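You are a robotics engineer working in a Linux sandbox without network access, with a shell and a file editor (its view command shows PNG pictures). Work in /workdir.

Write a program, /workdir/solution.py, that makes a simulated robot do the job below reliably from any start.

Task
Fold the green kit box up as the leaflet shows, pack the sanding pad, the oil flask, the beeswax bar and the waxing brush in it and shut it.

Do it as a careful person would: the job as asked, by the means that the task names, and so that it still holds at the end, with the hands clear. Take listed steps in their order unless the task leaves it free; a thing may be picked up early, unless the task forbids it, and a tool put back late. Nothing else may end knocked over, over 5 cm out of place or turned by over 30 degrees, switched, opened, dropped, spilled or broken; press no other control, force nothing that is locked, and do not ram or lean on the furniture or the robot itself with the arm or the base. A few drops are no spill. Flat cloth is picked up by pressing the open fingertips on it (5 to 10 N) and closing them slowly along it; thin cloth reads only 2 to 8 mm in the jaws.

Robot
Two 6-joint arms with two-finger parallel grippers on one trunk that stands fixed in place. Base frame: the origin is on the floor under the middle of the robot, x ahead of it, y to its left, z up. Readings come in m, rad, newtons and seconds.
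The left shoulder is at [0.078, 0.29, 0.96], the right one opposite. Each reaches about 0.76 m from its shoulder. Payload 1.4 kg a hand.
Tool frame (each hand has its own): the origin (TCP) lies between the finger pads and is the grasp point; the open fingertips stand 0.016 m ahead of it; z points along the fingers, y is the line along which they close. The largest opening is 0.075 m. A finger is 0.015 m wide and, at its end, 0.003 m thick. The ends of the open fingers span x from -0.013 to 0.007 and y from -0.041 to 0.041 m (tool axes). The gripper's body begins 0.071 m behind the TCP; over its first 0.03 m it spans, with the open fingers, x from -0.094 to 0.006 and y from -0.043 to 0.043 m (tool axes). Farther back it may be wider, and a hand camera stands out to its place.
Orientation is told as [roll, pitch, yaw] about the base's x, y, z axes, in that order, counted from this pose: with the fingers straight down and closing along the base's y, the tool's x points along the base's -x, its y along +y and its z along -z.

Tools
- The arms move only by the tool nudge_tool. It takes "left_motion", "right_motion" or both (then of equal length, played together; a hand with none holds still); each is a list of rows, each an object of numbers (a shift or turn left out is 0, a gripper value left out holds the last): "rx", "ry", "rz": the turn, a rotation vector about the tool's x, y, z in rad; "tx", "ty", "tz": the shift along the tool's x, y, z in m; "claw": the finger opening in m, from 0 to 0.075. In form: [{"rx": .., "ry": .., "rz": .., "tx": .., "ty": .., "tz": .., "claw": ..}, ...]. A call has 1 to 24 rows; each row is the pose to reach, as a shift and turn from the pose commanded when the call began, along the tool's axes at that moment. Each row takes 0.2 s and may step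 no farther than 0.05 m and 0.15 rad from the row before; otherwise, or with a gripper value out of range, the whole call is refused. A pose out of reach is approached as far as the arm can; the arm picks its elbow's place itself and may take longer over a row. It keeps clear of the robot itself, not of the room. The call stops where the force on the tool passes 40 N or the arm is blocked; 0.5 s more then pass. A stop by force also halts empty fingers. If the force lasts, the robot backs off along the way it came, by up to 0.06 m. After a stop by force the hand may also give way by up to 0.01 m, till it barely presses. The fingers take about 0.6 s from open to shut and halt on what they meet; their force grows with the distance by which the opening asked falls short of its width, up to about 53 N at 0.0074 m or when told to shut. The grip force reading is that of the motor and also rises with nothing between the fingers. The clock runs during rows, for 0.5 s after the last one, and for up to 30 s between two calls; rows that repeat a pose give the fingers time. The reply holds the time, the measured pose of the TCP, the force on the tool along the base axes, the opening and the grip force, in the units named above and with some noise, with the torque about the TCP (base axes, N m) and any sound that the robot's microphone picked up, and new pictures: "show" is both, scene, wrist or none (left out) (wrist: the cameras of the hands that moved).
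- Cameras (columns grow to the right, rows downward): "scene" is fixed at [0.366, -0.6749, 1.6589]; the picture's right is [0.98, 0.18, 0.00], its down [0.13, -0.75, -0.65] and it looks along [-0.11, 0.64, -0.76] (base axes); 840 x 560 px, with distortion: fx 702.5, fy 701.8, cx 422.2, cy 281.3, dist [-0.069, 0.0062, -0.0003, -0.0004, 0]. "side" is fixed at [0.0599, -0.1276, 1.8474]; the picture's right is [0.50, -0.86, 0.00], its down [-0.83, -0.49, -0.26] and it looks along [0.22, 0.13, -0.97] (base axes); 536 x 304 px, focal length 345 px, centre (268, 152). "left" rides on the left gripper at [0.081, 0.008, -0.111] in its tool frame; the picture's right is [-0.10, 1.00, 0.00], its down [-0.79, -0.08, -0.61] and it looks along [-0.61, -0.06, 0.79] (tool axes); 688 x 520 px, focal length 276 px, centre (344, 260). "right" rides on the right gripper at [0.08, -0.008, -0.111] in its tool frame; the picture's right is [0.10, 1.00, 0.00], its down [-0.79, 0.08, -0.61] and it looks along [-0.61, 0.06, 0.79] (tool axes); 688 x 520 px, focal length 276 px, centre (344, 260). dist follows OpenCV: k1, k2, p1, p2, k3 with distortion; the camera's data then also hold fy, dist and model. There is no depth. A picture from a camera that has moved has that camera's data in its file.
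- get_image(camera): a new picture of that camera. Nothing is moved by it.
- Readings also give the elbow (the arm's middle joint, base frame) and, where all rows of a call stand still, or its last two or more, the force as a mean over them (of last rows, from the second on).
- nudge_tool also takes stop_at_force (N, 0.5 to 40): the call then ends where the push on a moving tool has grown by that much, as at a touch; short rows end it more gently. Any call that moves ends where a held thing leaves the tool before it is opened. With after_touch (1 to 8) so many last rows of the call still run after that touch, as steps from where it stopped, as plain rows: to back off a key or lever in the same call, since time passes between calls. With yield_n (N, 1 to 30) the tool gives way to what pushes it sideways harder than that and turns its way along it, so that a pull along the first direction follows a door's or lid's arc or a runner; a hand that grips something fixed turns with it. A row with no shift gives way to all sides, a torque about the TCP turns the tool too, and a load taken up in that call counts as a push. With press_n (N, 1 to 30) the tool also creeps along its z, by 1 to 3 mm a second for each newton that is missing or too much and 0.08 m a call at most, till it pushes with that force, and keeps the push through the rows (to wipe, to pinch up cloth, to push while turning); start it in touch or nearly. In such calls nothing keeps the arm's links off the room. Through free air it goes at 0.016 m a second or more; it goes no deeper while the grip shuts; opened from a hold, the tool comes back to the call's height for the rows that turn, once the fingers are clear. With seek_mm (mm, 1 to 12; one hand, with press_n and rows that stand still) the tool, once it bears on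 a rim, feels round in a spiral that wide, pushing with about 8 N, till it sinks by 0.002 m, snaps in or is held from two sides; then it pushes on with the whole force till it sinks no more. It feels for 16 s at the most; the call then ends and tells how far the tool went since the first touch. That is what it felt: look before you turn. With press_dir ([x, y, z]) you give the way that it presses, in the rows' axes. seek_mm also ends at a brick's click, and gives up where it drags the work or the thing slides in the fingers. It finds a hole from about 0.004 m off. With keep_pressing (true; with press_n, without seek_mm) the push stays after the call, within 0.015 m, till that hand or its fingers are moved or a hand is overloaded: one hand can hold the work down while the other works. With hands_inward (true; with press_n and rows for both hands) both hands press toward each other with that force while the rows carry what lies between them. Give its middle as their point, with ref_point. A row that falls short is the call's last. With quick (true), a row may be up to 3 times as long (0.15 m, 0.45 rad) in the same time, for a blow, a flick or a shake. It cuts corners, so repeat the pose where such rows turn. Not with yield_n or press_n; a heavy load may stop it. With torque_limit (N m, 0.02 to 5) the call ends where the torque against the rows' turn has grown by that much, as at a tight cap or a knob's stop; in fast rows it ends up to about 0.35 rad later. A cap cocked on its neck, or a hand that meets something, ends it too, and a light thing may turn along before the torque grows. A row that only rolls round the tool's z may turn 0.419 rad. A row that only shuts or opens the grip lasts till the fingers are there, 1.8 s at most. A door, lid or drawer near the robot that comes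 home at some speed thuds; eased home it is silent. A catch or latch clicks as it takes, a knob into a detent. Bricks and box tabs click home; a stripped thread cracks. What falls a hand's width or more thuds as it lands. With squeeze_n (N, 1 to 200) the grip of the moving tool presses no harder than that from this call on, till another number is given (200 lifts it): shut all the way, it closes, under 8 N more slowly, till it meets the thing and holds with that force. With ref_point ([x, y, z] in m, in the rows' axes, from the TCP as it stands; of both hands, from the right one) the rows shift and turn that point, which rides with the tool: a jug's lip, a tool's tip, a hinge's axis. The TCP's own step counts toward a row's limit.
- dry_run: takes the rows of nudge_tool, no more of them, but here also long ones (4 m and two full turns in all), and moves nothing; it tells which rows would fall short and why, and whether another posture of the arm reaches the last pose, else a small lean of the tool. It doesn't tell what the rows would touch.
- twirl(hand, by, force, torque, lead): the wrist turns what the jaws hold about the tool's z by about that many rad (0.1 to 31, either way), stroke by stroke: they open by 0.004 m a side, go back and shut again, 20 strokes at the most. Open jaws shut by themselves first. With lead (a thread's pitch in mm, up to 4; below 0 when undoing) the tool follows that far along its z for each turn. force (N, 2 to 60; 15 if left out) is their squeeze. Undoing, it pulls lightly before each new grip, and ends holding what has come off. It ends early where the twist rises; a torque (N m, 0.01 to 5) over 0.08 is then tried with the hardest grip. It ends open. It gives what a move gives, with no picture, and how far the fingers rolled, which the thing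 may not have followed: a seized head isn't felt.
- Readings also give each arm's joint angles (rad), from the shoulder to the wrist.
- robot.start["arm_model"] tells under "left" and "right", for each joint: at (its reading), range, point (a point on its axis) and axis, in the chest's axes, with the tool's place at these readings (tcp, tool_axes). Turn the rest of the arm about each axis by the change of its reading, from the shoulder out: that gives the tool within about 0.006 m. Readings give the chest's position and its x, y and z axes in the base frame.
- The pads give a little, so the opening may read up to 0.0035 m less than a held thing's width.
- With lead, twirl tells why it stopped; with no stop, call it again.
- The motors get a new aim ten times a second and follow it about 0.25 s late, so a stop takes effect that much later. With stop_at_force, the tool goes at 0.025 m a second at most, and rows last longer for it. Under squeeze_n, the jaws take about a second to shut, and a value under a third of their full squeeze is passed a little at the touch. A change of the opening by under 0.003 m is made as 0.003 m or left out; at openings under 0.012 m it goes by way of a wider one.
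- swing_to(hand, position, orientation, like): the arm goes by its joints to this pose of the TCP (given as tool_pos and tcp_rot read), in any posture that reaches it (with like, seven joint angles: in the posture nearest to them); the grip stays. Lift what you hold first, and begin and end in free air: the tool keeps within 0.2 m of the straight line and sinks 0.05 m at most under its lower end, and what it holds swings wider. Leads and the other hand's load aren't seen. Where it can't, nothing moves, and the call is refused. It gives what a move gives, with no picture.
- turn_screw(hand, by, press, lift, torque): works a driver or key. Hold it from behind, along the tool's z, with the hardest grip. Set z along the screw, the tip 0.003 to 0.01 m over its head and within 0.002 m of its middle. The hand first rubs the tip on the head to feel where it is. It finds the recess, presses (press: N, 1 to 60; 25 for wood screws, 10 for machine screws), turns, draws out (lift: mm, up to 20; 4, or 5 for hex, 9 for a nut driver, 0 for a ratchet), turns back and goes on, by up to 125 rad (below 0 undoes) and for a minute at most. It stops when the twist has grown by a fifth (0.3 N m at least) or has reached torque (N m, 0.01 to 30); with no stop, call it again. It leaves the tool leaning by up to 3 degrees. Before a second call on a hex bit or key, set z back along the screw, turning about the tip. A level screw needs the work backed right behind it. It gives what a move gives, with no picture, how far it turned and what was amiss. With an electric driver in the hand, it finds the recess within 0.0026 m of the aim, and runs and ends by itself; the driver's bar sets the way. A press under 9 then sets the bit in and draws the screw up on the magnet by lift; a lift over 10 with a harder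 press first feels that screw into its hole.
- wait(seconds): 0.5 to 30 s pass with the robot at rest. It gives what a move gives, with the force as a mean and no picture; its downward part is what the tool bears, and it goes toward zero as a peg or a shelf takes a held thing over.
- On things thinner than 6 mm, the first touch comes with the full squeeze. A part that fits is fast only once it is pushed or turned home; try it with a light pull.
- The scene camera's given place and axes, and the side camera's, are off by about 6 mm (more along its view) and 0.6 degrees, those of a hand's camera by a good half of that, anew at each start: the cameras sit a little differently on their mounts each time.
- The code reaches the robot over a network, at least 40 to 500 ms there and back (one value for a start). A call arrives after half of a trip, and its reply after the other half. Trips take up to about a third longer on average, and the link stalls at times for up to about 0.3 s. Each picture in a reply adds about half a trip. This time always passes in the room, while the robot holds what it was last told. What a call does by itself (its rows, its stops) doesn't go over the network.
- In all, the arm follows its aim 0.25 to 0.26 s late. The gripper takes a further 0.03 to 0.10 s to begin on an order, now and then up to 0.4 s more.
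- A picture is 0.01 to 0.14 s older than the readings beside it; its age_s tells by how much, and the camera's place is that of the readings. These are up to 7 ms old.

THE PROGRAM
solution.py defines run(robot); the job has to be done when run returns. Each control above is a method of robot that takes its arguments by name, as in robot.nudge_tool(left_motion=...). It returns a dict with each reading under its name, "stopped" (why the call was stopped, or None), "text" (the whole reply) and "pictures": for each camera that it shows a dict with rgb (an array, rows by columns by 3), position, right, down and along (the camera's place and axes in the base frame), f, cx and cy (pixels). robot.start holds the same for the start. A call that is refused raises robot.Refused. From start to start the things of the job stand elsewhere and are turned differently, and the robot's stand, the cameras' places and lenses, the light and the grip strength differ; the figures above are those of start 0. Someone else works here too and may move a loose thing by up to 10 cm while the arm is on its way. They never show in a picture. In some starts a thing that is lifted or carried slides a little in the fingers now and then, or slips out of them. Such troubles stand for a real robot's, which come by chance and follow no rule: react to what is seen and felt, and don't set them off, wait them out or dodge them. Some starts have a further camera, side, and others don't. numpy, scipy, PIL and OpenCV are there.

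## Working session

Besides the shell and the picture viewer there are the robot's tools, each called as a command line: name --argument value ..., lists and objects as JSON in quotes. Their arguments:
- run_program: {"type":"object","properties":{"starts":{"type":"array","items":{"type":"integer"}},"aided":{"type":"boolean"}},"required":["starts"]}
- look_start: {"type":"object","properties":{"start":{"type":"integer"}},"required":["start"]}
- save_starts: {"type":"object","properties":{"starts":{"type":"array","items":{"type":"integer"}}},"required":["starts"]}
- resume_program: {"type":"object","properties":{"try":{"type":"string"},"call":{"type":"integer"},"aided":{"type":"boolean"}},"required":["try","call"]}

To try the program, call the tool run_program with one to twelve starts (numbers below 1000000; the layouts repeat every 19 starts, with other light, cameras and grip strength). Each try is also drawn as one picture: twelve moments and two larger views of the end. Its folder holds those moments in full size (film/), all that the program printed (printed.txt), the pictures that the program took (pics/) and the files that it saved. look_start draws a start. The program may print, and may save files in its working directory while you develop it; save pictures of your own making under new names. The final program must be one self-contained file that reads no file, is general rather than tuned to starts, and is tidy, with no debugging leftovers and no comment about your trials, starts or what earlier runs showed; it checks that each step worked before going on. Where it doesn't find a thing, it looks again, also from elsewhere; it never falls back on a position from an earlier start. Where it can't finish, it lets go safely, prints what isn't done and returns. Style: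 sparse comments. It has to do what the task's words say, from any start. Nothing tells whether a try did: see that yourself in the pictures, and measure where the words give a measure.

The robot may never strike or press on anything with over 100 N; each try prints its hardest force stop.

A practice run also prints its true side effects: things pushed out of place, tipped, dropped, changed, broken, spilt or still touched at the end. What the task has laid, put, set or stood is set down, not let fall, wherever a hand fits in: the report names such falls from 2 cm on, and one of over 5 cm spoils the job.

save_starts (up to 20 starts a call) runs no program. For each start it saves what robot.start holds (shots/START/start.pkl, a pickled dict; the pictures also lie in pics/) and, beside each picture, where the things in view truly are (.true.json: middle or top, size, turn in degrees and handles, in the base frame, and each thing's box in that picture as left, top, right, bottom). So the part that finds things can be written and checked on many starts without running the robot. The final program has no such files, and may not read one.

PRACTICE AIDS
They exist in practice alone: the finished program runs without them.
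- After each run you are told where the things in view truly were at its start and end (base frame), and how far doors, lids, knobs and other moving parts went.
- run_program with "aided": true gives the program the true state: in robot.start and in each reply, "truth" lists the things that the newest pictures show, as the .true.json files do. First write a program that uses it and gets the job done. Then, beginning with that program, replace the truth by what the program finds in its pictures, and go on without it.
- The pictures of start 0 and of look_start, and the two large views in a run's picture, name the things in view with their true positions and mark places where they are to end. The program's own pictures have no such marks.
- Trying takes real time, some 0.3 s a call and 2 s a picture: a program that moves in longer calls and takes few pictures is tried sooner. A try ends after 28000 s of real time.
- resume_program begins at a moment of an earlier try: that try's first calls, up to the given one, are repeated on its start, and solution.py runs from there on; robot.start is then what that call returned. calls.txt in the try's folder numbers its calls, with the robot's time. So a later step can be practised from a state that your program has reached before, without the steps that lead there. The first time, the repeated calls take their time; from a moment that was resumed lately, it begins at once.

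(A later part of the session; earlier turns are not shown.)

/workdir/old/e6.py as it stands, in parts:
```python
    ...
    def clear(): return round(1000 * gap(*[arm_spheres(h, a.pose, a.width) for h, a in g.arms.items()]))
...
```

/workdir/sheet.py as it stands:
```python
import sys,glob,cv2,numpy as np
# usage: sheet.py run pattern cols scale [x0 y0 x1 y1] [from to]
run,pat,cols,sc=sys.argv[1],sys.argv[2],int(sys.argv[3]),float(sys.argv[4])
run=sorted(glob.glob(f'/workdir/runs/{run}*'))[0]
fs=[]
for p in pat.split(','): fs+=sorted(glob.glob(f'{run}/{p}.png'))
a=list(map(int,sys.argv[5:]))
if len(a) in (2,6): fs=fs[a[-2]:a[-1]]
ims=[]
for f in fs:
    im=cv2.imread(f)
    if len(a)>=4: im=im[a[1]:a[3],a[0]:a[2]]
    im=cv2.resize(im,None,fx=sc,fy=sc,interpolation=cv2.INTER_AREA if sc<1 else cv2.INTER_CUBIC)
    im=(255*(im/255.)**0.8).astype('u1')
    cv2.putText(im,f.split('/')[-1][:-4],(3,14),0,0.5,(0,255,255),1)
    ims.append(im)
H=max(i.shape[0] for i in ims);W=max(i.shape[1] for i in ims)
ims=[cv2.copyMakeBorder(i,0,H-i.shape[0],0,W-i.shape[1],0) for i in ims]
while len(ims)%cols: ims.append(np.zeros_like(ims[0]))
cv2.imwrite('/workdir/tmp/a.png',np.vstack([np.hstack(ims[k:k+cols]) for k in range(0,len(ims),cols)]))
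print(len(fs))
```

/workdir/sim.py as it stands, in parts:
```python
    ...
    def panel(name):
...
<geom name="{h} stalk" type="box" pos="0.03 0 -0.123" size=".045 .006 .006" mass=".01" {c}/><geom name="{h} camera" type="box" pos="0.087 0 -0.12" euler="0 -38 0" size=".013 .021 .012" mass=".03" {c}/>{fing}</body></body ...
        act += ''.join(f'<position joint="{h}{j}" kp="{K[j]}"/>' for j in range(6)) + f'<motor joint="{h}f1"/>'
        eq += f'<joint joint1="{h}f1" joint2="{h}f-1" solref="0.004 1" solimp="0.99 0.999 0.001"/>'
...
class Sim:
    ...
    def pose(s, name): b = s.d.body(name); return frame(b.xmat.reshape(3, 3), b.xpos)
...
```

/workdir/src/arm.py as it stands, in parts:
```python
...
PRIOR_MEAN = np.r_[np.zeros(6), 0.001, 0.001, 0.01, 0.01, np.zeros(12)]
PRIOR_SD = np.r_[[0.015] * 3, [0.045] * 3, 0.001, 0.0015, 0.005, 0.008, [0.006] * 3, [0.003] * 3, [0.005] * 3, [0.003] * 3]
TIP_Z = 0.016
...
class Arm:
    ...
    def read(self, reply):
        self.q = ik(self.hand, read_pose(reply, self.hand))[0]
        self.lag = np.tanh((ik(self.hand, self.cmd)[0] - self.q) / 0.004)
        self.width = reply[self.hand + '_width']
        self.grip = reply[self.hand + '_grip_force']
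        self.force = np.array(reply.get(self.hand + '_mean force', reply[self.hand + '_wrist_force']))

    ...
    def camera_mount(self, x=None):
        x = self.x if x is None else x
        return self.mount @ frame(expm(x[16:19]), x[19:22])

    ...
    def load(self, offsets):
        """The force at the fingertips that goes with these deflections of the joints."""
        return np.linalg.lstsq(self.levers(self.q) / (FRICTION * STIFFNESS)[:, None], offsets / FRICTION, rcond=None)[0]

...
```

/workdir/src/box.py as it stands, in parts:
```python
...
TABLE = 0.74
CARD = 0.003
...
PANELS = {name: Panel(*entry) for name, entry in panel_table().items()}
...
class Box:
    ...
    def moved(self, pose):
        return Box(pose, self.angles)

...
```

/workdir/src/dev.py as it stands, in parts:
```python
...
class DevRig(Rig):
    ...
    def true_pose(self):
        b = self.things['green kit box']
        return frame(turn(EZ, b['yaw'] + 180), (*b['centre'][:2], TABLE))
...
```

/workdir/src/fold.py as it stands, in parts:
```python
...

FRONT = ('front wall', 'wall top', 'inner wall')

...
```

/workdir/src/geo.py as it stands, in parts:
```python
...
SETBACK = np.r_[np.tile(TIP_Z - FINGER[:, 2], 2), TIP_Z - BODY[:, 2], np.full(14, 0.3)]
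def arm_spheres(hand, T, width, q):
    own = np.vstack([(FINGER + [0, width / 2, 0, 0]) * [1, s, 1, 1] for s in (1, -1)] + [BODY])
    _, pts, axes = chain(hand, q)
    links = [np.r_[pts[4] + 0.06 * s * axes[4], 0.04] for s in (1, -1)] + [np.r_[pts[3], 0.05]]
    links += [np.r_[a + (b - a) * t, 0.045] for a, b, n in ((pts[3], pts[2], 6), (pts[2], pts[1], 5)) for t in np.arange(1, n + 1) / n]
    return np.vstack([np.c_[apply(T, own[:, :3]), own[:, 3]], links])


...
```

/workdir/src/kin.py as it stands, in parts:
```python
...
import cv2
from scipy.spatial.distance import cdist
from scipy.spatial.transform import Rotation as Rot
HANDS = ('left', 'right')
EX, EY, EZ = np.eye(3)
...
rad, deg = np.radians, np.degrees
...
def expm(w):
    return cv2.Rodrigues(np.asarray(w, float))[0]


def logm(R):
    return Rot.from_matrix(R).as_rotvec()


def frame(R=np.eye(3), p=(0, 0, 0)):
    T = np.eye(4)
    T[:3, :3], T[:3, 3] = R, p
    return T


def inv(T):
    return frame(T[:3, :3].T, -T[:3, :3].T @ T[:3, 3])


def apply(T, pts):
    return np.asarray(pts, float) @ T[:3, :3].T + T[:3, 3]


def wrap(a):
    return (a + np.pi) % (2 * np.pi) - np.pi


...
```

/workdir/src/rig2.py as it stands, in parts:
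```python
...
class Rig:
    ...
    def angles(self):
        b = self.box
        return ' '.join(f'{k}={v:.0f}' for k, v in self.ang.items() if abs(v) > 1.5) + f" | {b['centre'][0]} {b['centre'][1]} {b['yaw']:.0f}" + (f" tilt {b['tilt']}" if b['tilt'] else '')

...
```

```bash
cd /workdir; for r in 005 006 007 008 009; do echo == $r; cut -c1-150 runs/${r}_start15/printed.txt | head -22; done
```

```text
== 005
STOP stopped in row 2 (left hand): the force on the tool passed its limit at 43 N (the readings are from after the stop); the commanded pose is now th
STOP stopped in row 3 (left hand): the force on the tool passed its limit at 48 N (the readings are from after the stop); the commanded pose is now th
STOP stopped in row 3 (left hand): the force on the tool passed its limit at 42 N (the readings are from after the stop); the commanded pose is now th
STOP stopped in row 3 (left hand): the force on the tool passed its limit at 46 N (the readings are from after the stop); the commanded pose is now th
STOP stopped in row 3 (left hand): the force on the tool passed its limit at 43 N (the readings are from after the stop); the commanded pose is now th
STOP stopped in row 3 (left hand): the force on the tool passed its limit at 42 N (the readings are from after the stop); the commanded pose is now th
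STOP stopped in row 2 (left hand): the force on the tool passed its limit at 59 N (the readings are from after the stop); the commanded pose is now th
TRACE 50
hold [ 42.1 -37.8   5.8] F [ 0.9 -0.3 10.8]  | [0.438, 0.068, 0.741] 166.0 tilt 0
z 0.02 [-150.4   29.6   16.6] F [-0.6 -0.7  2.4]  | [0.438, 0.069, 0.741] 166.0 tilt 0
z 0.007 [-149.5   28.8    4. ] F [ 0.4 -0.7  1.9]  | [0.439, 0.069, 0.741] 166.0 tilt 0
z -0.002 [-149.4   29.1    0.6] F [-2.6 -0.3  9.5]  | [0.439, 0.069, 0.741] 166.0 tilt 0
x -0.135 0 [-149.4   28.9    0.4] F [-10.5  -0.5  12.2]  | [0.439, 0.069, 0.741] 166.0 tilt 0
x -0.125 0.002 [-148.9   28.4    0. ] F [-12.   -0.6  13.2]  | [0.439, 0.069, 0.741] 166.0 tilt 0
x -0.125 0.004 [-148.8   28.4   -0. ] F [-7.7 -1.8  5.2]  | [0.439, 0.069, 0.741] 166.0 tilt 0
x -0.125 0.006 [-138.1   28.7    2.7] F [-3.7  0.2 -0.1]  | [0.444, 0.071, 0.741] 164.0 tilt 0
x -0.125 0.009 [-131.3   26.1    5.1] F [-0.9 -0.8 -3. ]  | [0.444, 0.071, 0.741] 164.0 tilt 0
x -0.125 0.012 [-127.4   25.    10.4] F [-0.3 -1.2 -3.4]  | [0.444, 0.071, 0.741] 164.0 tilt 0
th 30 [-123.    25.3   18.8] F [-1.1 -1.  -3.2]  | [0.444, 0.071, 0.741] 164.0 tilt 0
th 45 [-119.8   25.9   28.7] F [-1.4 -0.6 -3.1]  | [0.444, 0.071, 0.741] 164.0 tilt 0
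th 60 [-112.    25.3   35. ] F [-2.  -0.1 -2.6]  | [0.444, 0.071, 0.741] 164.0 tilt 0
th 75 [-102.4   26.9   37.4] F [-4.7  1.2  0.7]  | [0.444, 0.071, 0.741] 164.0 tilt 0
== 006
hold [ 42.4 -40.6   3.1] F [-1.5 -1.3 20.3]  | [0.437, 0.067, 0.741] 166.0 tilt 0
down [-150.5   32.2    0.6] F [-2.  -0.4  8.9]  | [0.437, 0.067, 0.741] 166.0 tilt 0
4 -3 [-142.    29.6    3.2] F [-3.9  0.3  0. ]  | [0.437, 0.067, 0.741] 166.0 tilt 0
7 -3 [-107.8   17.7   18.2] F [ 1.2 -2.7 -4.3]  | [0.437, 0.067, 0.741] 166.0 tilt 0
7 -2 [-104.9   18.4   19.9] F [ 0.7 -1.5 -1.7]  | [0.437, 0.067, 0.741] 166.0 tilt 0
7 -1 [-101.9   17.1   22.3] F [-0.2 -1.  -2.5]  | [0.437, 0.067, 0.741] 166.0 tilt 0
7 0 [-100.4   17.1   24.8] F [-1.2  0.4 -1.8]  | [0.437, 0.067, 0.741] 166.0 tilt 0
7 1 [-97.4  16.9  27.2] F [ 0.3 -0.3 -2.3]  | [0.437, 0.067, 0.741] 166.0 tilt 0
7 2 [-95.6  16.9  29.6] F [ 0.8 -0.5 -0.6]  | [0.437, 0.067, 0.741] 166.0 tilt 0
7 3 [-93.1  16.2  31.3] F [ 1.3 -1.3 -2.6]  | [0.437, 0.067, 0.741] 166.0 tilt 0
7 4 [-92.   16.4  32.3] F [-1.2  0.  -3.2]  | [0.437, 0.067, 0.741] 166.0 tilt 0
7 6 [-87.3  16.7  36.8] F [-0.3  0.5 -1.8]  | [0.437, 0.067, 0.741] 166.0 tilt 0
down [-151.3   30.5    1.1] F [-4.8  1.9 12.4]  | [0.437, 0.067, 0.741] 166.0 tilt 0
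4 -3 [-134.6   24.     8. ] F [-1.4  0.2  0.6]  | [0.437, 0.067, 0.741] 166.0 tilt 0
7 -3 [-120.1   18.2   16.1] F [-0.3 -0.4 -2. ]  | [0.437, 0.067, 0.741] 166.0 tilt 0
7 -2 [-117.    17.2   18.3] F [-1.2 -0.7 -2.5]  | [0.437, 0.067, 0.741] 166.0 tilt 0
7 -1 [-111.6   17.4   23.2] F [ 1.1 -2.6 -3.4]  | [0.437, 0.067, 0.741] 166.0 tilt 0
7 0 [-110.4   16.9   25. ] F [-0.3  0.  -2.2]  | [0.437, 0.067, 0.741] 166.0 tilt 0
7 1 [-107.4   16.    27.9] F [ 0.2 -1.  -2.2]  | [0.437, 0.067, 0.741] 166.0 tilt 0
7 2 [-104.9   15.2   31.2] F [-0.9  0.2 -1.8]  | [0.437, 0.067, 0.741] 166.0 tilt 0
7 3 [-101.3   13.6   34.9] F [-0.6 -1.1 -3.5]  | [0.437, 0.067, 0.741] 166.0 tilt 0
7 4 [-99.3  14.   37.4] F [ 2.  -0.3 -1.9]  | [0.437, 0.067, 0.741] 166.0 tilt 0
== 007
hold [ 59.9 -40.3   3.4] F [-1.5 -0.7 18.3]  | [0.437, 0.067, 0.741] 166.0 tilt 0
down [-152.7   32.9    1. ] F [-2.2  0.2 10.7]  | [0.437, 0.067, 0.741] 166.0 tilt 0
3 -4 [-152.2   32.6    1.1] F [-12.7   0.2  12.4]  | [0.437, 0.067, 0.741] 166.0 tilt 0
6 -4 [-122.1   20.    13.4] F [-0.6 -1.  -0.2]  | [0.437, 0.067, 0.741] 166.0 tilt 0
0.5 th 21 [-94.2  18.6  31. ] F [-0.8 -0.6 -2.3]  | [0.437, 0.067, 0.741] 166.0 tilt 0
back [-174.4   29.8   29.8] F [ 4.5 -0.8 -4.2]  | [0.437, 0.067, 0.741] 166.0 tilt 0
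wait [-174.4   29.8   29.8] F [ 4.5 -0.8 -4.2]  | [0.437, 0.067, 0.741] 166.0 tilt 0
top 70 0.0 [-104.8   28.4   40.2] F [-1.1 -0.7 -2.4]  | [0.437, 0.067, 0.741] 166.0 tilt 0
back [-175.2   30.    29.3] F [ 3.9 -1.2 -3.2]  | [0.437, 0.067, 0.741] 166.0 tilt 0
wait [-175.2   30.    29.3] F [ 3.9 -1.2 -3.2]  | [0.437, 0.067, 0.741] 166.0 tilt 0
top 90 0.0 [-89.7  28.8  41.2] F [-3.5  0.8  1. ]  | [0.437, 0.068, 0.741] 166.0 tilt 0
back [-172.3   29.9   30.6] F [ 3.1 -0.4 -2.8]  | [0.437, 0.068, 0.741] 166.0 tilt 0
wait [-172.3   29.9   30.6] F [ 3.1 -0.4 -2.8]  | [0.437, 0.068, 0.741] 166.0 tilt 0
top 110 0.0 [-77.   28.9  38.7] F [-3.4  0.7  1.2]  | [0.437, 0.068, 0.741] 166.0 tilt 0
back [-173.6   29.2   30.3] F [ 1.8 -0.6 -1.4]  | [0.437, 0.068, 0.741] 166.0 tilt 0
wait [-173.6   29.2   30.3] F [ 1.8 -0.6 -1.4]  | [0.437, 0.068, 0.741] 166.0 tilt 0
top 130 0.0 [-66.6  28.4  31.3] F [-3.4  0.8  1.7]  | [0.436, 0.068, 0.741] 166.0 tilt 0
back [-174.7   30.1   30.9] F [ 2.9 -0.1 -3.3]  | [0.436, 0.068, 0.741] 166.0 tilt 0
wait [-174.7   30.1   30.9] F [ 2.9 -0.1 -3.3]  | [0.436, 0.068, 0.741] 166.0 tilt 0
top 150 0.0 [-57.4  28.8  21.7] F [-3.6  0.9  1.6]  | [0.436, 0.068, 0.741] 166.0 tilt 0
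back [-172.9   29.2   30.8] F [ 4.  -1.  -2.7]  | [0.436, 0.068, 0.741] 166.0 tilt 0
wait [-172.9   29.2   30.8] F [ 4.  -1.  -2.7]  | [0.436, 0.068, 0.741] 166.0 tilt 0
== 008
down [-153.1    0.9   -0.3] [-78.2   1.    1.8] F [-2.6  2.3 12.5] grip 0.0  | [0.437, 0.067, 0.741] 166.0 tilt 0
squeeze [-146.5    1.7   -0.1] [-80.1   1.5   2.2] F [-2.6  1.2 12.9] grip 6.3  | [0.435, 0.068, 0.741] 166.0 tilt 0
al -2 [-146.9    0.5    4. ] [-80.5   0.2   1.8] F [-7.   2.1 11.1] grip 5.1 right side=5 | [0.435, 0.068, 0.741] 166.0 tilt 0
al -6 [-146.5    0.5    8.4] [-80.6   0.3   2. ] F [-6.1  0.2 10.9] grip 4.1 right side=10 | [0.435, 0.068, 0.741] 166.0 tilt 0
al -10 [-135.9   -0.    11.3] [-83.6  -0.2   2.3] F [-1.  -1.3 10.8] grip 0.1  | [0.435, 0.067, 0.741] 166.0 tilt 0
al -15 [-115.2   -0.6    9.5] [-88.5  -0.8   2.5] F [-6.4  0.7  9.1] grip 0.1  | [0.431, 0.068, 0.741] 167.0 tilt 0
al -20 [-98.8  -1.6   5.3] [-92.7  -1.6   2.9] F [-8.6  1.4  9.2] grip 0.1  | [0.427, 0.069, 0.741] 167.0 tilt 0
al -25 [-93.1  -2.1   2.2] [-93.1  -2.1   2.2] F [-8.2  0.3  7.5] grip 4.1  | [0.426, 0.07, 0.741] 167.0 tilt 0
LIMIT left [-35.5  73.   47.   91.6  10.3  69.3] -0.02088972710799153
LIMIT left [-35.5  73.   47.   91.6  10.3  69.3] -0.02088972710799153
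al -30 [-92.4  -2.5   1.8] [-92.4  -2.5   1.8] F [-8.9  2.3  8.8] grip 4.0  | [0.426, 0.07, 0.741] 167.0 tilt 0
LIMIT left [-35.   84.4  26.2 105.9  11.5  70.7] -0.0027985139332979414
LIMIT left [-35.   84.4  26.2 105.9  11.5  70.7] -0.0027985139332979414
al -35 [-72.   -6.5  -8.1] [-72.   -6.5  -8.1] F [-2.2 -1.1 12.8] grip 4.1  | [0.458, 0.052, 0.741] 167.0 tilt 0
LIMIT left [-35.   84.4  26.2 105.9  11.5  70.7] -0.0027985139332979414
LIMIT left [-35.   84.4  26.2 105.9  11.5  70.7] -0.0027985139332979414
LIMIT left [-35.   84.4  26.2 105.9  11.5  70.7] -0.0027985139332979414
LIMIT left [-35.   84.4  26.2 105.9  11.5  70.7] -0.0027985139332979414
open [-92.9 -19.8  37.1] [-29.1 -17.1   1. ] F [-5.8 -0.6 21.4] grip 0.2 right side=1 right back ear=1 | [0.478, 0.046, 0.741] 168.0 tilt 0
LIMIT left [-35.9  68.6  52.5  89.7  10.2  68.8] -0.028367582051870566
up [-157.3    4.7   73.3] [-82.3   5.   71.7] F [ 1.7  0.6 -2.7] grip 0.0 right back ear=1 | [0.45, 0.075, 0.742] 168.0 tilt 0
hold [ 58.  -38.9   3.1] [ 58.  -38.9   3.1] F [-5.4 -4.8 18.1] grip 42.1 right back ear=1 | [0.45, 0.075, 0.741] 168.0 tilt 0
== 009
dragged [ 51.  -15.4   6.7] [-23.8 -14.8   3. ] F [ 5.3 -5.   3.2] grip 0.0  | [0.408, 0.101, 0.741] 169.0 tilt 0
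LIMIT left [-29.5  82.2  14.3  88.5   0.5  69.3] 0.009470300208685722
LIMIT left [-29.6  84.4  14.3  86.3   0.5  69.2] 0.007291021563205213
LIMIT left [-29.6  84.4  14.3  86.3   0.5  69.2] 0.007291021563205213
LIMIT left [-29.6  85.4  14.3  85.3   0.5  69.2] 0.006506390713204857
LIMIT left [-29.6  85.4  14.3  85.3   0.5  69.2] 0.006506390713204857
LIMIT left [-29.6  85.4  14.3  85.3   0.5  69.2] 0.006506390713204857
LIMIT left [-29.6  85.4  14.3  85.3   0.5  69.2] 0.006506390713204857
STOP stopped in row 3 (left hand): the force on the tool passed its limit at 40 N (the readings are from after the stop); the commanded pose is now th
down [132.3   6.  -14. ] [57.5  5.7 -8.2] F [ 3.5 -1.7 -1.6] grip 0.2  | [0.407, 0.102, 0.741] 170.0 tilt 0
LIMIT left [-29.6  85.4  14.3  85.3   0.5  69.2] 0.006506390713204857
LIMIT left [-29.6  85.4  14.3  85.3   0.5  69.2] 0.006506390713204857
LIMIT left [-29.6  85.4  14.3  85.3   0.5  69.2] 0.006506390713204857
LIMIT left [-29.6  85.4  14.3  85.3   0.5  69.2] 0.006506390713204857
LIMIT left [-29.6  85.4  14.3  85.3   0.5  69.2] 0.006506390713204857
LIMIT left [-29.6  85.4  14.3  85.3   0.5  69.2] 0.006506390713204857
LIMIT left [-29.6  85.4  14.3  85.3   0.5  69.2] 0.006506390713204857
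squeeze [145.3  -0.2   0.6] [77.8 -0.5  1.2] F [-0.6 -0.3 15.3] grip 14.7 left side=2 | [0.405, 0.102, 0.741] 170.0 tilt 0
th 15 [171.3 -17.8  57.1] [123.3 -18.   40.1] F [-3.8  0.8 19. ] grip 0.2  | [0.406, 0.102, 0.741] 170.0 tilt 0
open [147.8   1.5  15.8] [74.4  2.   1.6] F [-6.2  2.1 15.3] grip 0.1  | [0.407, 0.102, 0.741] 170.0 tilt 0
up  | [0.407, 0.102, 0.741] 170.0 tilt 0
LIMIT left [-29.3  82.2  14.3  88.5   0.5  68.5] 0.008663469461297979
```

```bash
cd /workdir; ls runs/01[2-6]*/pics | grep -v json | grep -v 000_ | tr '\n' ' '; python3 sheet.py 016 'pics/[01][0-9][1-9]*' 3 0.8
```

```text
runs/012_start15/pics: 114_scene.png 126_scene.png 127_left.png 128_right.png  runs/013_start15/pics: 129_right.png 146_scene.png 160_scene.png 161_left.png 162_right.png  runs/014_start15/pics: 224_scene.png 225_left.png 226_right.png  runs/015_start15/pics: 171_scene.png  runs/016_start15/pics: 182_scene.png 1
```

View /workdir/tmp/a.png

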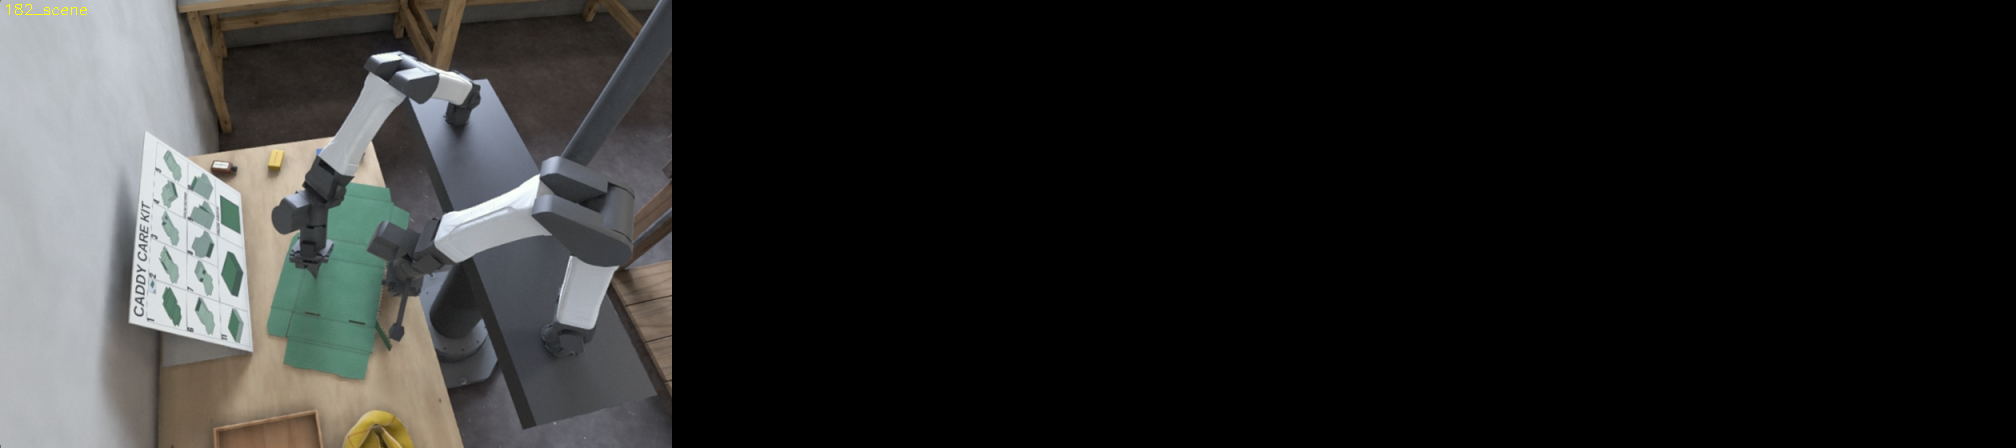

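```bash
cd /workdir; python3 - <<'E'
import cv2,numpy as np
ims=[cv2.imread(f'runs/{n}.png') for n in ('014_start15/pics/225_left','014_start15/pics/226_right')]
cv2.imwrite('tmp/a.png',np.hstack(ims))
E
grep -n "ns=" runs/01[2-4]_start15/printed.txt | cut -c1-150 | sed -n '1,12p'
```

```text
runs/012_start15/printed.txt:1:J lean 25 sq 12 down 16 [-154.3   -3.1    2. ] [-79.5  -3.2   4.1] F [ 0.8 -0.1 19.6] grip 0.1 ns=6 | 0.415 0.073 167
runs/012_start15/printed.txt:2: squeeze [-144.9   -2.8    2. ] [-80.4  -2.7   4. ] F [-0.2  0.6 19.7] grip 8.8 ns=6 | 0.411 0.074 167
runs/012_start15/printed.txt:3: th 20 [-141.    -2.8   19.1] [-83.7  -2.9   4.7] F [-4.1  0.8 15.1] grip 7.4 ns=24 | 0.412 0.073 167
runs/012_start15/printed.txt:4: th 40 [-120.4   -2.3   20.9] [-92.6  -2.7   5. ] F [ 0.7 -0.5 10.2] grip 0.0 ns=8 | 0.414 0.073 167
runs/012_start15/printed.txt:5: up ns=8 | 0.415 0.073 166
runs/012_start15/printed.txt:6:hold [  6.4 -83.6   3.2]  F [-1.5 -2.3 18.4] grip 43.5 ns=8 | 0.415 0.073 166
runs/012_start15/printed.txt:8:top 60 [-140.9   26.9   28.1] felt [4.2 0.4 1. ] ns=28 fbe=5 nbe=3 bw=5 | 0.418 0.073 165 tilt 5
runs/012_start15/printed.txt:9:  more 6.4 [-131.6   27.2   38.4] felt [ 7.1 -1.1  0.3] ns=44 fbe=3 bw=4 | 0.423 0.073 164 tilt 4
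runs/012_start15/printed.txt:10:  set ns=18 | 0.423 0.074 164
runs/012_start15/printed.txt:11:top 90 [-135.7   16.7   33.8] felt [ 4.9 -0.6  1.6] ns=39 | 0.432 0.075 161 tilt 1
runs/012_start15/printed.txt:12:  more 9.1 [-98.8  14.9  54.4] felt [ 4.5 -2.3  0.7] ns=87 fbe=2 bw=2 | 0.438 0.073 158 tilt 2
runs/012_start15/printed.txt:13:  set ns=42 | 0.438 0.073 158
```

View /workdir/tmp/a.png

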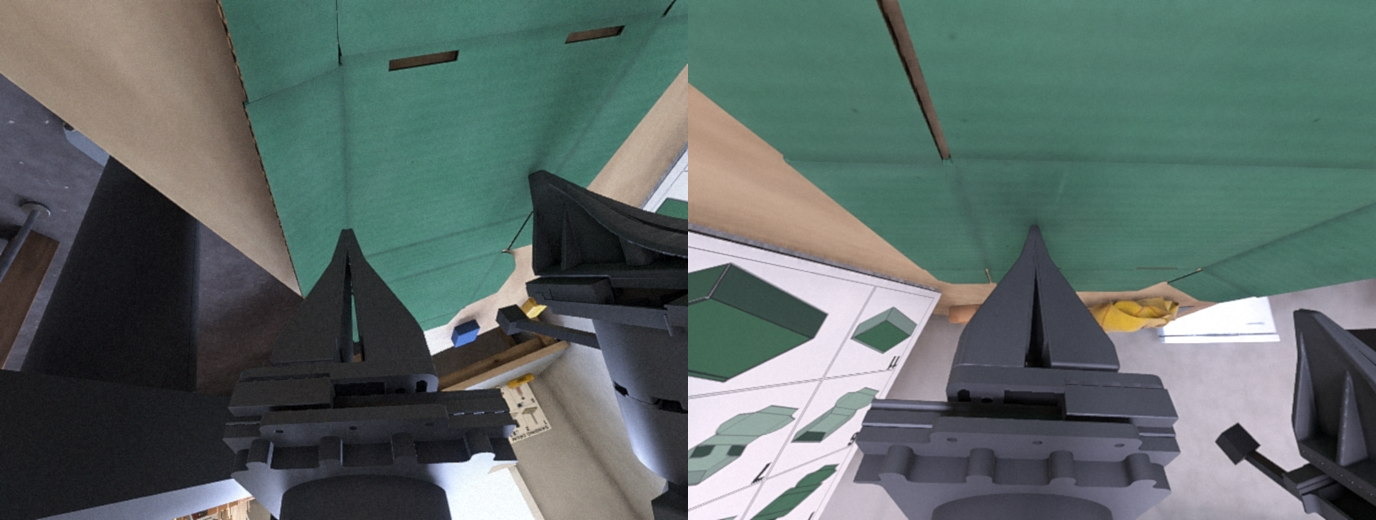

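```bash
cd /workdir; cat > src/eye.py <<'E'


# ---------------------------------------------------------------- pictures
GREEN = 0.09


def cam_pose(data):
    u, _, v = np.linalg.svd(np.c_[data['right'], data['down'], data['along']])
    return frame(u @ v, data['position'])


class Picture:
    def __init__(self, camera, data):
        self.camera = camera
        self.focal = np.array([data['f'], data.get('fy', data['f'])])
        self.centre = np.array([data['cx'], data['cy']]) - 0.5
        self.dist = np.array(data.get('dist', np.zeros(5)), float)
        self.rgb = cv2.GaussianBlur(np.asarray(data['rgb'], np.float32), (0, 0), 0.7)
        red, green, blue = self.rgb.transpose(2, 0, 1)
        self.green = (green - np.maximum(red, 0.85 * blue)) / (cv2.GaussianBlur(green + red, (0, 0), 5) + 10)
        self.clear = np.ones(self.green.shape, np.float32)

    def project(self, C, pts):
        q = (np.asarray(pts) - C[:3, 3]) @ C[:3, :3]
        x, y = (q[:, :2] / np.maximum(q[:, 2:], 1e-3)).T
        r2, k = np.minimum(x * x + y * y, 2.0), self.dist
        scale = 1 + k[0] * r2 + k[1] * r2 * r2
        return np.c_[x * scale + 2 * k[2] * x * y + k[3] * (r2 + 2 * x * x), y * scale + k[2] * (r2 + 2 * y * y) + 2 * k[3] * x * y] * self.focal + self.centre

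    def on_plane(self, C, uv, z):
        flat = cv2.undistortPoints(((np.asarray(uv, float) - self.centre) / self.focal).reshape(-1, 1, 2), np.eye(3), self.dist)[:, 0]
        rays = np.c_[flat, np.ones(len(flat))] @ C[:3, :3].T
        return C[:3, 3] + rays * ((z - C[2, 3]) / np.minimum(rays[:, 2], -1e-6))[:, None]

    def hide(self, C, spheres, margin):
        depth = (spheres[:, :3] - C[:3, 3]) @ C[:3, 2]
        reach = np.linalg.norm(spheres[:, :3] - C[:3, 3], axis=1)
        for uv, r, d, far in zip(self.project(C, spheres[:, :3]), spheres[:, 3] + margin, depth, reach):
            if d > max(1.2 * r, 0.4 * far):
                cv2.circle(self.clear, tuple(int(a) for a in uv), int(self.focal[0] * r * far / d / np.sqrt(d * d - r * r)) + 1, 0, -1)


def sample(image, uv, outside=0.0):
    return map_coordinates(image, [uv[..., 1], uv[..., 0]], order=1, cval=outside)


# ---------------------------------------------------------------- the box's edges in a picture
NAMES = list(PANELS)
SLOTS = [np.array([(32 * s, 65.5), (32 * s, 69.8), (68.3 * s, 69.8), (68.3 * s, 65.5)]) / 1000 for s in (1, -1)]


def within(outline, point):
    return cv2.pointPolygonTest(np.float32(outline[:, :2]), (float(point[0]), float(point[1])), False) >= 0


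def cut_edges():
    """Points along the card's cut edges, their outward directions (both in their panel's frame) and their panels."""
    flats = [apply(panel.flat, panel.outline) for panel in PANELS.values()]
    found = []
    for index, outline in list(enumerate(flats)) + [(0, np.c_[slot, np.full(4, CARD / 2)]) for slot in SLOTS]:
        own, hole = inv(PANELS[NAMES[index]].flat), outline is not flats[index]
        for a, b in zip(outline, np.roll(outline, -1, 0)):
            length = np.linalg.norm(b - a)
            out = np.cross(b - a, EZ) / length
            out *= -1 if within(outline, (a + b) / 2 + 0.0005 * out) != hole else 1
            for t in np.linspace(0.004, length - 0.004, int(length / 0.006)):
                p = a + (b - a) * t / length
                tab = NAMES[index] == 'inner wall' and out[1] > 0.9 and 0.031 < abs(p[0]) < 0.069
                if hole or not (tab or any(within(flat, p + 0.0012 * out) for flat in flats)):
                    found.append((apply(own, p), own[:3, :3] @ out, index))
    return map(np.array, zip(*found))


def lineage(name):
    return [] if name is None else lineage(PANELS[name].parent) + [name]


EDGE_AT, EDGE_OUT, EDGE_PANEL = cut_edges()
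CARRIES = np.array([[hinge in lineage(name) for hinge in NAMES[1:]] for name in NAMES])
HULLS = [ConvexHull(panel.outline[:, :2]).equations for panel in PANELS.values()]


def first_hit(box, eye, pts, owner):
    """How far along the rays to the points (1: at the point) they meet a panel other than their own."""
    hit = np.full(len(pts), np.inf)
    for index, F in enumerate(box.frames.values()):
        start, rays = (eye - F[:3, 3]) @ F[:3, :3], (pts - eye) @ F[:3, :3]
        t = (np.sign(start[2]) * CARD / 3 - start[2]) / (rays[:, 2] + 1e-12)
        inside = ((start[:2] + t[:, None] * rays[:, :2]) @ HULLS[index][:, :2].T + HULLS[index][:, 2]).max(1) < 0
        hit = np.where(inside & (t > 0) & (owner != index), np.minimum(hit, t), hit)
    return hit


def visible_edges(picture, C, box, panels=None):
    """Where green card should end in the picture: the points, their pixels, the outward directions there, and their panels."""
    pick = np.isin(EDGE_PANEL, [NAMES.index(name) for name in panels or NAMES])
    owner, eye = EDGE_PANEL[pick], C[:3, 3]
    F = np.array(list(box.frames.values()))[owner]
    pts = np.einsum('nij,nj->ni', F[:, :3, :3], EDGE_AT[pick]) + F[:, :3, 3]
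    out = np.einsum('nij,nj->ni', F[:, :3, :3], EDGE_OUT[pick])
    face = F[:, :3, 2] * np.sign(((eye - pts) * F[:, :3, 2]).sum(1))[:, None]
    pts += face * CARD / 2
    uv = picture.project(C, pts)
    along = picture.project(C, pts + 0.001 * np.cross(out, face)) - uv
    across = np.c_[along[:, 1], -along[:, 0]] / (np.linalg.norm(along, axis=1)[:, None] + 1e-9)
    per_mm = ((picture.project(C, pts + 0.001 * out) - uv) * across).sum(1)
    across *= np.sign(per_mm)[:, None]
    cut = ((picture.project(C, pts - CARD * face) - uv) * across).sum(1)
    step = out * np.minimum(0.002 / (np.abs(per_mm) + 1e-9), 0.01)[:, None]
    seen = (first_hit(box, eye, pts - step, owner) > 1) & (np.abs(per_mm) > 0.2) & (np.linalg.norm(along, axis=1) > 0.15)
    seen &= (first_hit(box, eye, pts + step, owner) > np.where(cut > 1.3, 1, 99)) & ((pts - eye) @ C[:3, 2] > 0.03)
    seen &= (sample(picture.clear, uv + 4 * across) > 0.99) & (sample(picture.clear, uv - 4 * across) > 0.99)
    return pts[seen], uv[seen], across[seen], owner[seen]


def find_edges(picture, uv, across, reach):
    """The offset from each pixel, within its reach, at which the green ends; NaN where it doesn't."""
    offsets = np.arange(-int(np.max(reach, initial=0)) - 2.5, int(np.max(reach, initial=0)) + 3, 0.5)
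    at = uv[:, None] + offsets[:, None] * across[:, None]
    green = sample(picture.green, at)
    drop = (green[:, :-4] - green[:, 4:]) * (green[:, :-4] > GREEN / 2) * (green[:, 4:] < 0.7 * green[:, :-4]) * (sample(picture.clear, at[:, 4:]) > 0.99)
    share = np.abs(offsets[2:-2]) / (np.reshape(reach, (-1, 1)) + 0.5)
    best = np.clip((np.minimum(drop, 0.12 + 0.1 * drop) * (1 - 0.5 * share) * (share <= 1)).argmax(1), 3, len(offsets) - 8)
    rows = np.arange(len(uv))[:, None]
    peak = (green[:, :-4] - green[:, 4:])[rows, best[:, None] + np.arange(-3, 4)].clip(1e-3) ** 3
    offset = offsets[2:-2][best] + peak @ np.arange(-1.5, 2, 0.5) / peak.sum(1)
    return np.where(drop[rows[:, 0], best] > 0.05, offset, np.nan)


def edge_slopes(picture, C, box, pts, across, owner):
    """How the edges shift in the picture with the camera's pose, the box's pose and its folds."""
    q = (pts - C[:3, 3]) @ C[:3, :3]
    own = np.c_[across, -(across * q[:, :2]).sum(1) / q[:, 2]] * picture.focal[0] / q[:, 2:]
    world = own @ C[:3, :3].T
    F = np.array(list(box.frames.values()))[1:]
    folds = -np.einsum('nhi,hi->nh', np.cross(pts[:, None] - F[:, :3, 3], world[:, None]), F[:, :3, 1]) * CARRIES[owner] * rad(1)
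    return np.c_[np.cross(own, q), -own, world[:, :2], np.cross(pts - box.pose[:3, 3], world)[:, 2], folds]


def fingertip(picture, uv):
    """The pixel of a fingertip that stands out against the green near uv, or None."""
    zoom, half = 4, 16
    grid = np.stack(np.meshgrid(*2 * [np.arange(-half, half, 1 / zoom)]), -1) + uv
    green = sample(picture.green, grid)
    around = np.median(green[:6 * zoom])
    count, parts = cv2.connectedComponents(np.uint8(green < (around + np.percentile(green[-3 * zoom:], 10)) / 2))
    if around < GREEN or count != 2 or not parts[-1].any() or parts[0].any() or parts[:half * zoom, [0, -1]].any():
        return None
    top = parts.any(1).argmax()
    return np.array([grid[top:top + 2 * zoom][parts[top:top + 2 * zoom] > 0][:, 0].mean(), grid[top, 0, 1]])


def twist(v):
    return frame(expm(v[:3]), v[3:6])


def box_at(v):
    return Box(frame(expm(EZ * v[2]), (v[0], v[1], TABLE)), zip(NAMES, np.r_[0, v[3:]]))


class Sight:
    """One running estimate of both arms' calibration, the fixed cameras' mounts, and the box's pose and folds."""
    PARTS = {'left': slice(0, 22), 'right': slice(22, 44), 'scene': slice(44, 50), 'side': slice(50, 56)}
    BOX = 56

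    def __init__(self, arms, pictures):
        self.arms = arms
        self.mounts = {name: cam_pose(data) for name, data in pictures.items() if name not in HANDS}
        self.x = np.r_[PRIOR_MEAN, PRIOR_MEAN, np.zeros(12 + 2 + len(NAMES))]
        self.cov = np.diag(np.r_[PRIOR_SD, PRIOR_SD, ([0.008] * 3 + [0.006, 0.006, 0.012]) * 2, 0.02, 0.02, 0.06, np.full(len(NAMES) - 1, 0.1)] ** 2)
        for hand in HANDS:
            arms[hand].x = self.x[self.PARTS[hand]]

    @property
    def box(self):
        return box_at(self.x[self.BOX:])

    def expect(self, angles, doubt=3.0):
        for name, angle in angles.items():
            i = self.BOX + 2 + NAMES.index(name)
            self.x[i], self.cov[i], self.cov[:, i] = angle, 0, 0
            self.cov[i, i] = doubt ** 2

    def loosen(self, shift):
        self.cov[self.BOX:self.BOX + 3, self.BOX:self.BOX + 3] += np.diag([1, 1, 50]) * shift ** 2

    def drift(self, hand):
        """A new posture brings errors of its own."""
        i = self.PARTS[hand].start + np.arange(10, 16)
        self.cov[i, i] += np.repeat([0.0006, 0.0005], 3) ** 2

    def camera(self, name, x=None):
        x = (self.x if x is None else x)[self.PARTS[name]]
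        if name not in HANDS:
            return self.mounts[name] @ twist(x)
        arm = self.arms[name]
        return arm.true_pose(arm.q, arm.lag, x) @ arm.camera_mount(x)

    def slopes(self, name, measure):
        base = measure(self.x)
        out = np.zeros((len(base), len(self.x)))
        for i in np.arange(len(self.x))[self.PARTS[name]]:
            out[:, i] = (measure(self.x + 1e-5 * (np.arange(len(self.x)) == i)) - base) / 1e-5
        return out

    def prepare(self, name, data):
        picture, C = Picture(name, data), self.camera(name)
        for hand, arm in self.arms.items():
            spheres = arm_spheres(hand, arm.pose, arm.width, arm.q)
            picture.hide(C, spheres[SETBACK < 0.1] if hand == name else spheres, 0.005 if hand == name else 0.015)
        if name in HANDS:
            picture.clear[345:, 140:580] = 0
        return picture

    def see_fingers(self, picture):
        arm = self.arms[picture.camera]
        for side in (1, -1) if arm.width > 0.03 else (0,) if arm.width < 0.001 else ():
            def pixel(x):
                return picture.project(arm.camera_mount(x[self.PARTS[arm.hand]]), [APEX + [0, side * (arm.width / 2 + APEX_Y), 0]])[0]
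            uv = fingertip(picture, pixel(self.x))
            if uv is not None:
                H, miss = self.slopes(arm.hand, pixel), uv - pixel(self.x)
                weight = np.linalg.inv(H @ self.cov @ H.T + np.eye(2))
                if miss @ weight @ miss < 14:
                    self.x += self.cov @ H.T @ weight @ miss
                    self.cov -= self.cov @ H.T @ weight @ H @ self.cov

    def fit(self, picture, panels=None, commit=True):
        """Lays the box's edges onto the picture; where most of them are found there, the estimate takes that up."""
        C0 = self.camera(picture.camera)

        def offset(x):
            D = inv(C0) @ self.camera(picture.camera, x)
            return np.r_[logm(D[:3, :3]), D[:3, 3]]
        H = np.vstack([self.slopes(picture.camera, offset), np.eye(len(self.x))[self.BOX:]])
        prior = H @ self.cov @ H.T
        prior[:6, :6] += np.diag(np.repeat([0.0015, 0.0004] if picture.camera in HANDS else [0.0001, 0.0001], 3) ** 2)
        z, info = np.zeros(len(H)), np.linalg.inv(prior)
        for scale in 3 * 0.62 ** np.arange(8):
            C, box = C0 @ twist(z), box_at(self.x[self.BOX:] + z[6:])
            pts, uv, across, owner = visible_edges(picture, C, box, panels)
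            if len(pts) < 15:
                return 0.0
            J = edge_slopes(picture, C, box, pts, across, owner)
            reach = np.clip(scale * np.sqrt(((J @ prior) * J).sum(1)), 3, 60)
            miss = find_edges(picture, uv, across, reach)
            ok = np.isfinite(miss)
            noise = 1.0 + 0.0005 * picture.focal[0] / ((pts[ok] - C[:3, 3]) @ C[:3, 2])
            goal = miss[ok] + J[ok] @ z
            for width in (0.6, 0.3, 0.2):
                weight = 1 / (noise ** 2 + (0.3 * reach[ok]) ** 2) / (1 + ((goal - J[ok] @ z) / (width * reach[ok] + 0.5 * noise)) ** 2) ** 2
                cov = np.linalg.inv(info + (J[ok].T * weight) @ J[ok])
                z = cov @ (J[ok].T * weight) @ goal
        found = (np.abs(goal - J[ok] @ z) < noise).sum() / len(pts)
        self.last = (C0 @ twist(z), box_at(self.x[self.BOX:] + z[6:]), len(pts), z @ info @ z)
        if found > 0.6 and commit:
            gain = self.cov @ H.T @ info
            self.x += gain @ z
            self.cov -= gain @ (prior - cov) @ gain.T
            self.cov = (self.cov + self.cov.T) / 2
        return found

    def locate(self, pictures):
        """Searches the whole table for the box, folded as it is thought to be."""
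        cell, pad = 0.005, 70
        xs, ys = np.arange(-pad, 110 + pad) * cell + 0.15, np.arange(-pad, 170 + pad) * cell - 0.3
        box = self.box.moved(np.eye(4))
        pts = np.vstack([apply(box.frames[name], [(x, y, 0) for x in np.arange(p.low[0] + 0.004, p.high[0], 0.02) for y in np.arange(p.low[1] + 0.004, p.high[1], 0.02)
                                                 if within(p.outline, (x, y))]) for name, p in PANELS.items()])
        level = np.round(pts[:, 2] / 0.015).astype(int)
        layers = {}
        for k in set(level):
            grid = np.stack(np.meshgrid(xs, ys, [TABLE + CARD + 0.015 * k], indexing='ij'), -1).reshape(-1, 3)
            votes = [sample(np.clip(picture.green / GREEN - 1, -1, 0.5) * picture.clear, picture.project(C, grid)) * (0.4 if picture.camera in HANDS else 1)
                     for picture, C in pictures]
            layers[k] = sum(votes).reshape(len(xs), len(ys))
        best = (-np.inf,)
        for yaw in rad(np.arange(0, 360, 3)):
            cells = np.round(pts @ expm(EZ * yaw).T / cell).astype(int) + pad
            score = sum(layers[k][i:i + 110, j:j + 170] for k, (i, j, _) in zip(level, cells))
            i, j = np.unravel_index(score.argmax(), score.shape)
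            best = max(best, (score[i, j], xs[pad + i], ys[pad + j], yaw))
        self.x[self.BOX:self.BOX + 3] = best[1:]
        self.loosen(0.012)


APEX, APEX_Y = np.array([0.004, 0, TIP_Z]), 0.0013
E
sed -i 's/^from scipy.spatial.distance import cdist/from scipy.ndimage import map_coordinates\nfrom scipy.spatial import ConvexHull\nfrom scipy.spatial.distance import cdist/' src/kin.py
cat > tmp/v0.py <<'E'
import sys,time,os,pickle,json,glob; os.chdir('/workdir/tmp')
for f in 'kin arm box geo eye'.split(): exec(compile(open(f'/workdir/src/{f}.py').read(), f, 'exec'))
np.set_printoptions(precision=1,suppress=True,linewidth=170)
def truth(n):
    D={}
    for f in glob.glob(f'/workdir/shots/{n}/pics/*.true.json'):
        for x in json.load(open(f))['things']: D[x['name']]=x
    return D
def overlay(p,C,box,scale=1):
    v=p.rgb.clip(0,255).astype('u1'); v[p.clear<.5]//=2
    v=cv2.resize(v,None,fx=scale,fy=scale,interpolation=cv2.INTER_AREA if scale<1 else cv2.INTER_CUBIC)
    pts,uv,ac,own=visible_edges(p,C,box); m=find_edges(p,uv,ac,np.full(len(uv),3.)) if len(uv) else []
    for u,k in zip(uv,m): cv2.circle(v,tuple(((u+.5)*scale-.5).round().astype(int)),1,(255,255,0) if abs(k)<1.5 else (255,0,0),-1)
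    return v
def tile(ims,cols,out='/workdir/tmp/a.png'):
    H=max(i.shape[0] for i in ims); W=max(i.shape[1] for i in ims); o=np.zeros((H*-(-len(ims)//cols),W*cols,3),'u1')
    for k,i in enumerate(ims): o[k//cols*H:,k%cols*W:][:i.shape[0],:i.shape[1]]=i
    cv2.imwrite(out,o[...,::-1])
E
cat > tmp/v1.py <<'E'
exec(open('/workdir/tmp/v0.py').read())
print(len(EDGE_AT)); ims=[]
for n in range(19):
    st=pickle.load(open(f'/workdir/shots/{n}/start.pkl','rb')); b=truth(n)['green kit box']
    arms={h:Arm(h,st) for h in HANDS}; S=Sight(arms,st['pictures']); t=time.time()
    P={c:S.prepare(c,d) for c,d in st['pictures'].items()}
    S.locate([(p,S.camera(c)) for c,p in P.items()])
    err=lambda: np.r_[(S.x[56:58]-b['centre'][:2])*1000,deg(wrap(S.x[58]-rad(b['yaw']+180)))]
    s=f'{n} {err()} {time.time()-t:.1f}s'
    for c in ('scene','side','left','right'):
        if c in P:
            f=S.fit(P[c]); s+=f' {c} {f:.2f}/{S.last[2]}/{S.last[3]:.0f}'
            if f<.8 and len(ims)<9: ims.append(overlay(P[c],S.last[0],S.last[1],.7))
    print(s,err(),f'{time.time()-t:.1f}s')
tile(ims,3)
E
python3 tmp/v1.py
```

```text
333
0 [-7.  5.  2.] 1.4s scene 0.93/240/1 side 0.99/152/0 left 0.99/265/4 right 0.95/76/4 [-2.6  0.4  0.3] 2.1s
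1 [-9.  8. -1.] 1.1s scene 0.93/264/2 side 0.99/175/0 left 0.87/255/2 right 0.99/239/5 [ 2.1  5.5 -0.3] 1.5s
2 [ -8. -12.  -1.] 1.4s scene 0.93/171/1 side 0.96/180/2 left 0.98/261/0 right 0.98/228/1 [-3.4  1.  -0.1] 1.9s
3 [8. 5. 0.] 1.4s scene 0.99/225/1 side 0.99/142/1 left 1.00/214/9 right 0.98/193/2 [ 0.7 -2.3 -0.3] 2.1s
4 [-12.  -8.  -1.] 0.6s scene 1.00/285/2 side 1.00/186/1 left 0.95/221/1 right 0.97/145/3 [-6.  -4.9 -0.1] 0.8s
5 [-3. -2.  1.] 0.6s scene 1.00/257/1 side 0.99/158/1 left 0.92/232/5 right 0.94/162/2 [-1.4 -1.6  0.1] 0.9s
6 [5. 2. 0.] 0.7s scene 0.97/253/0 side 0.99/186/1 left 0.99/234/0 right 0.00/234/0 [-1.6 -1.   0.1] 0.9s
7 [-1. 16.  2.] 0.7s scene 0.99/242/3 side 0.92/169/1 left 0.87/235/2 right 0.00/235/2 [-3.2  2.7  0. ] 1.0s
8 [ 4.  5. -3.] 0.7s scene 0.92/225/2 side 0.91/156/2 left 0.97/249/4 right 0.99/68/2 [ 5.9 -2.   0. ] 0.9s
9 [ -2. -12.   2.] 1.0s scene 0.76/140/3 side 0.95/196/2 left 0.96/228/2 right 0.97/146/5 [ 4.8 -3.4  0.4] 1.2s
10 [ 3. -3. -1.] 1.3s scene 0.95/238/1 side 0.94/201/1 left 0.93/228/6 right 0.88/220/4 [ 5.5  5.7 -0.6] 1.9s
11 [ 1. -2.  1.] 0.7s scene 1.00/219/1 side 0.93/168/2 left 0.93/230/4 right 0.95/229/2 [0.6 4.6 0.2] 1.1s
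12 [ -2. -14.   2.] 0.7s scene 1.00/223/2 side 0.99/190/4 left 0.98/219/2 right 0.98/202/0 [-4.1  1.6 -0.3] 1.0s
13 [-4.  8.  0.] 1.4s scene 0.93/281/1 side 0.98/219/1 left 0.88/236/4 right 0.97/106/1 [-3.7  3.1 -0.1] 1.7s
14 [-4. -3.  1.] 0.7s scene 0.84/165/1 side 0.95/125/1 left 0.93/249/5 right 0.97/116/5 [-3.8 -0.5  0.4] 1.0s
15 [-2. -2.  2.] 0.7s scene 0.98/233/1 side 0.99/171/1 left 0.91/226/3 right 0.89/184/2 [5.4 2.8 0.3] 1.0s
16 [-4. -1. -1.] 0.7s scene 0.94/154/1 side 0.86/160/2 left 0.89/264/3 right 0.98/178/1 [-0.9 -0.   0.2] 1.0s
17 [-2. -4. -2.] 0.7s scene 0.98/263/0 side 0.96/224/2 left 0.92/210/1 right 0.98/139/3 [-1.9 -3.7 -0.3] 1.0s
18 [-3.  0.  2.] 0.6s scene 0.66/144/0 side 0.95/170/0 left 0.92/264/4 right 0.99/160/2 [ 4.5 -0.1  0.5] 0.8s
```

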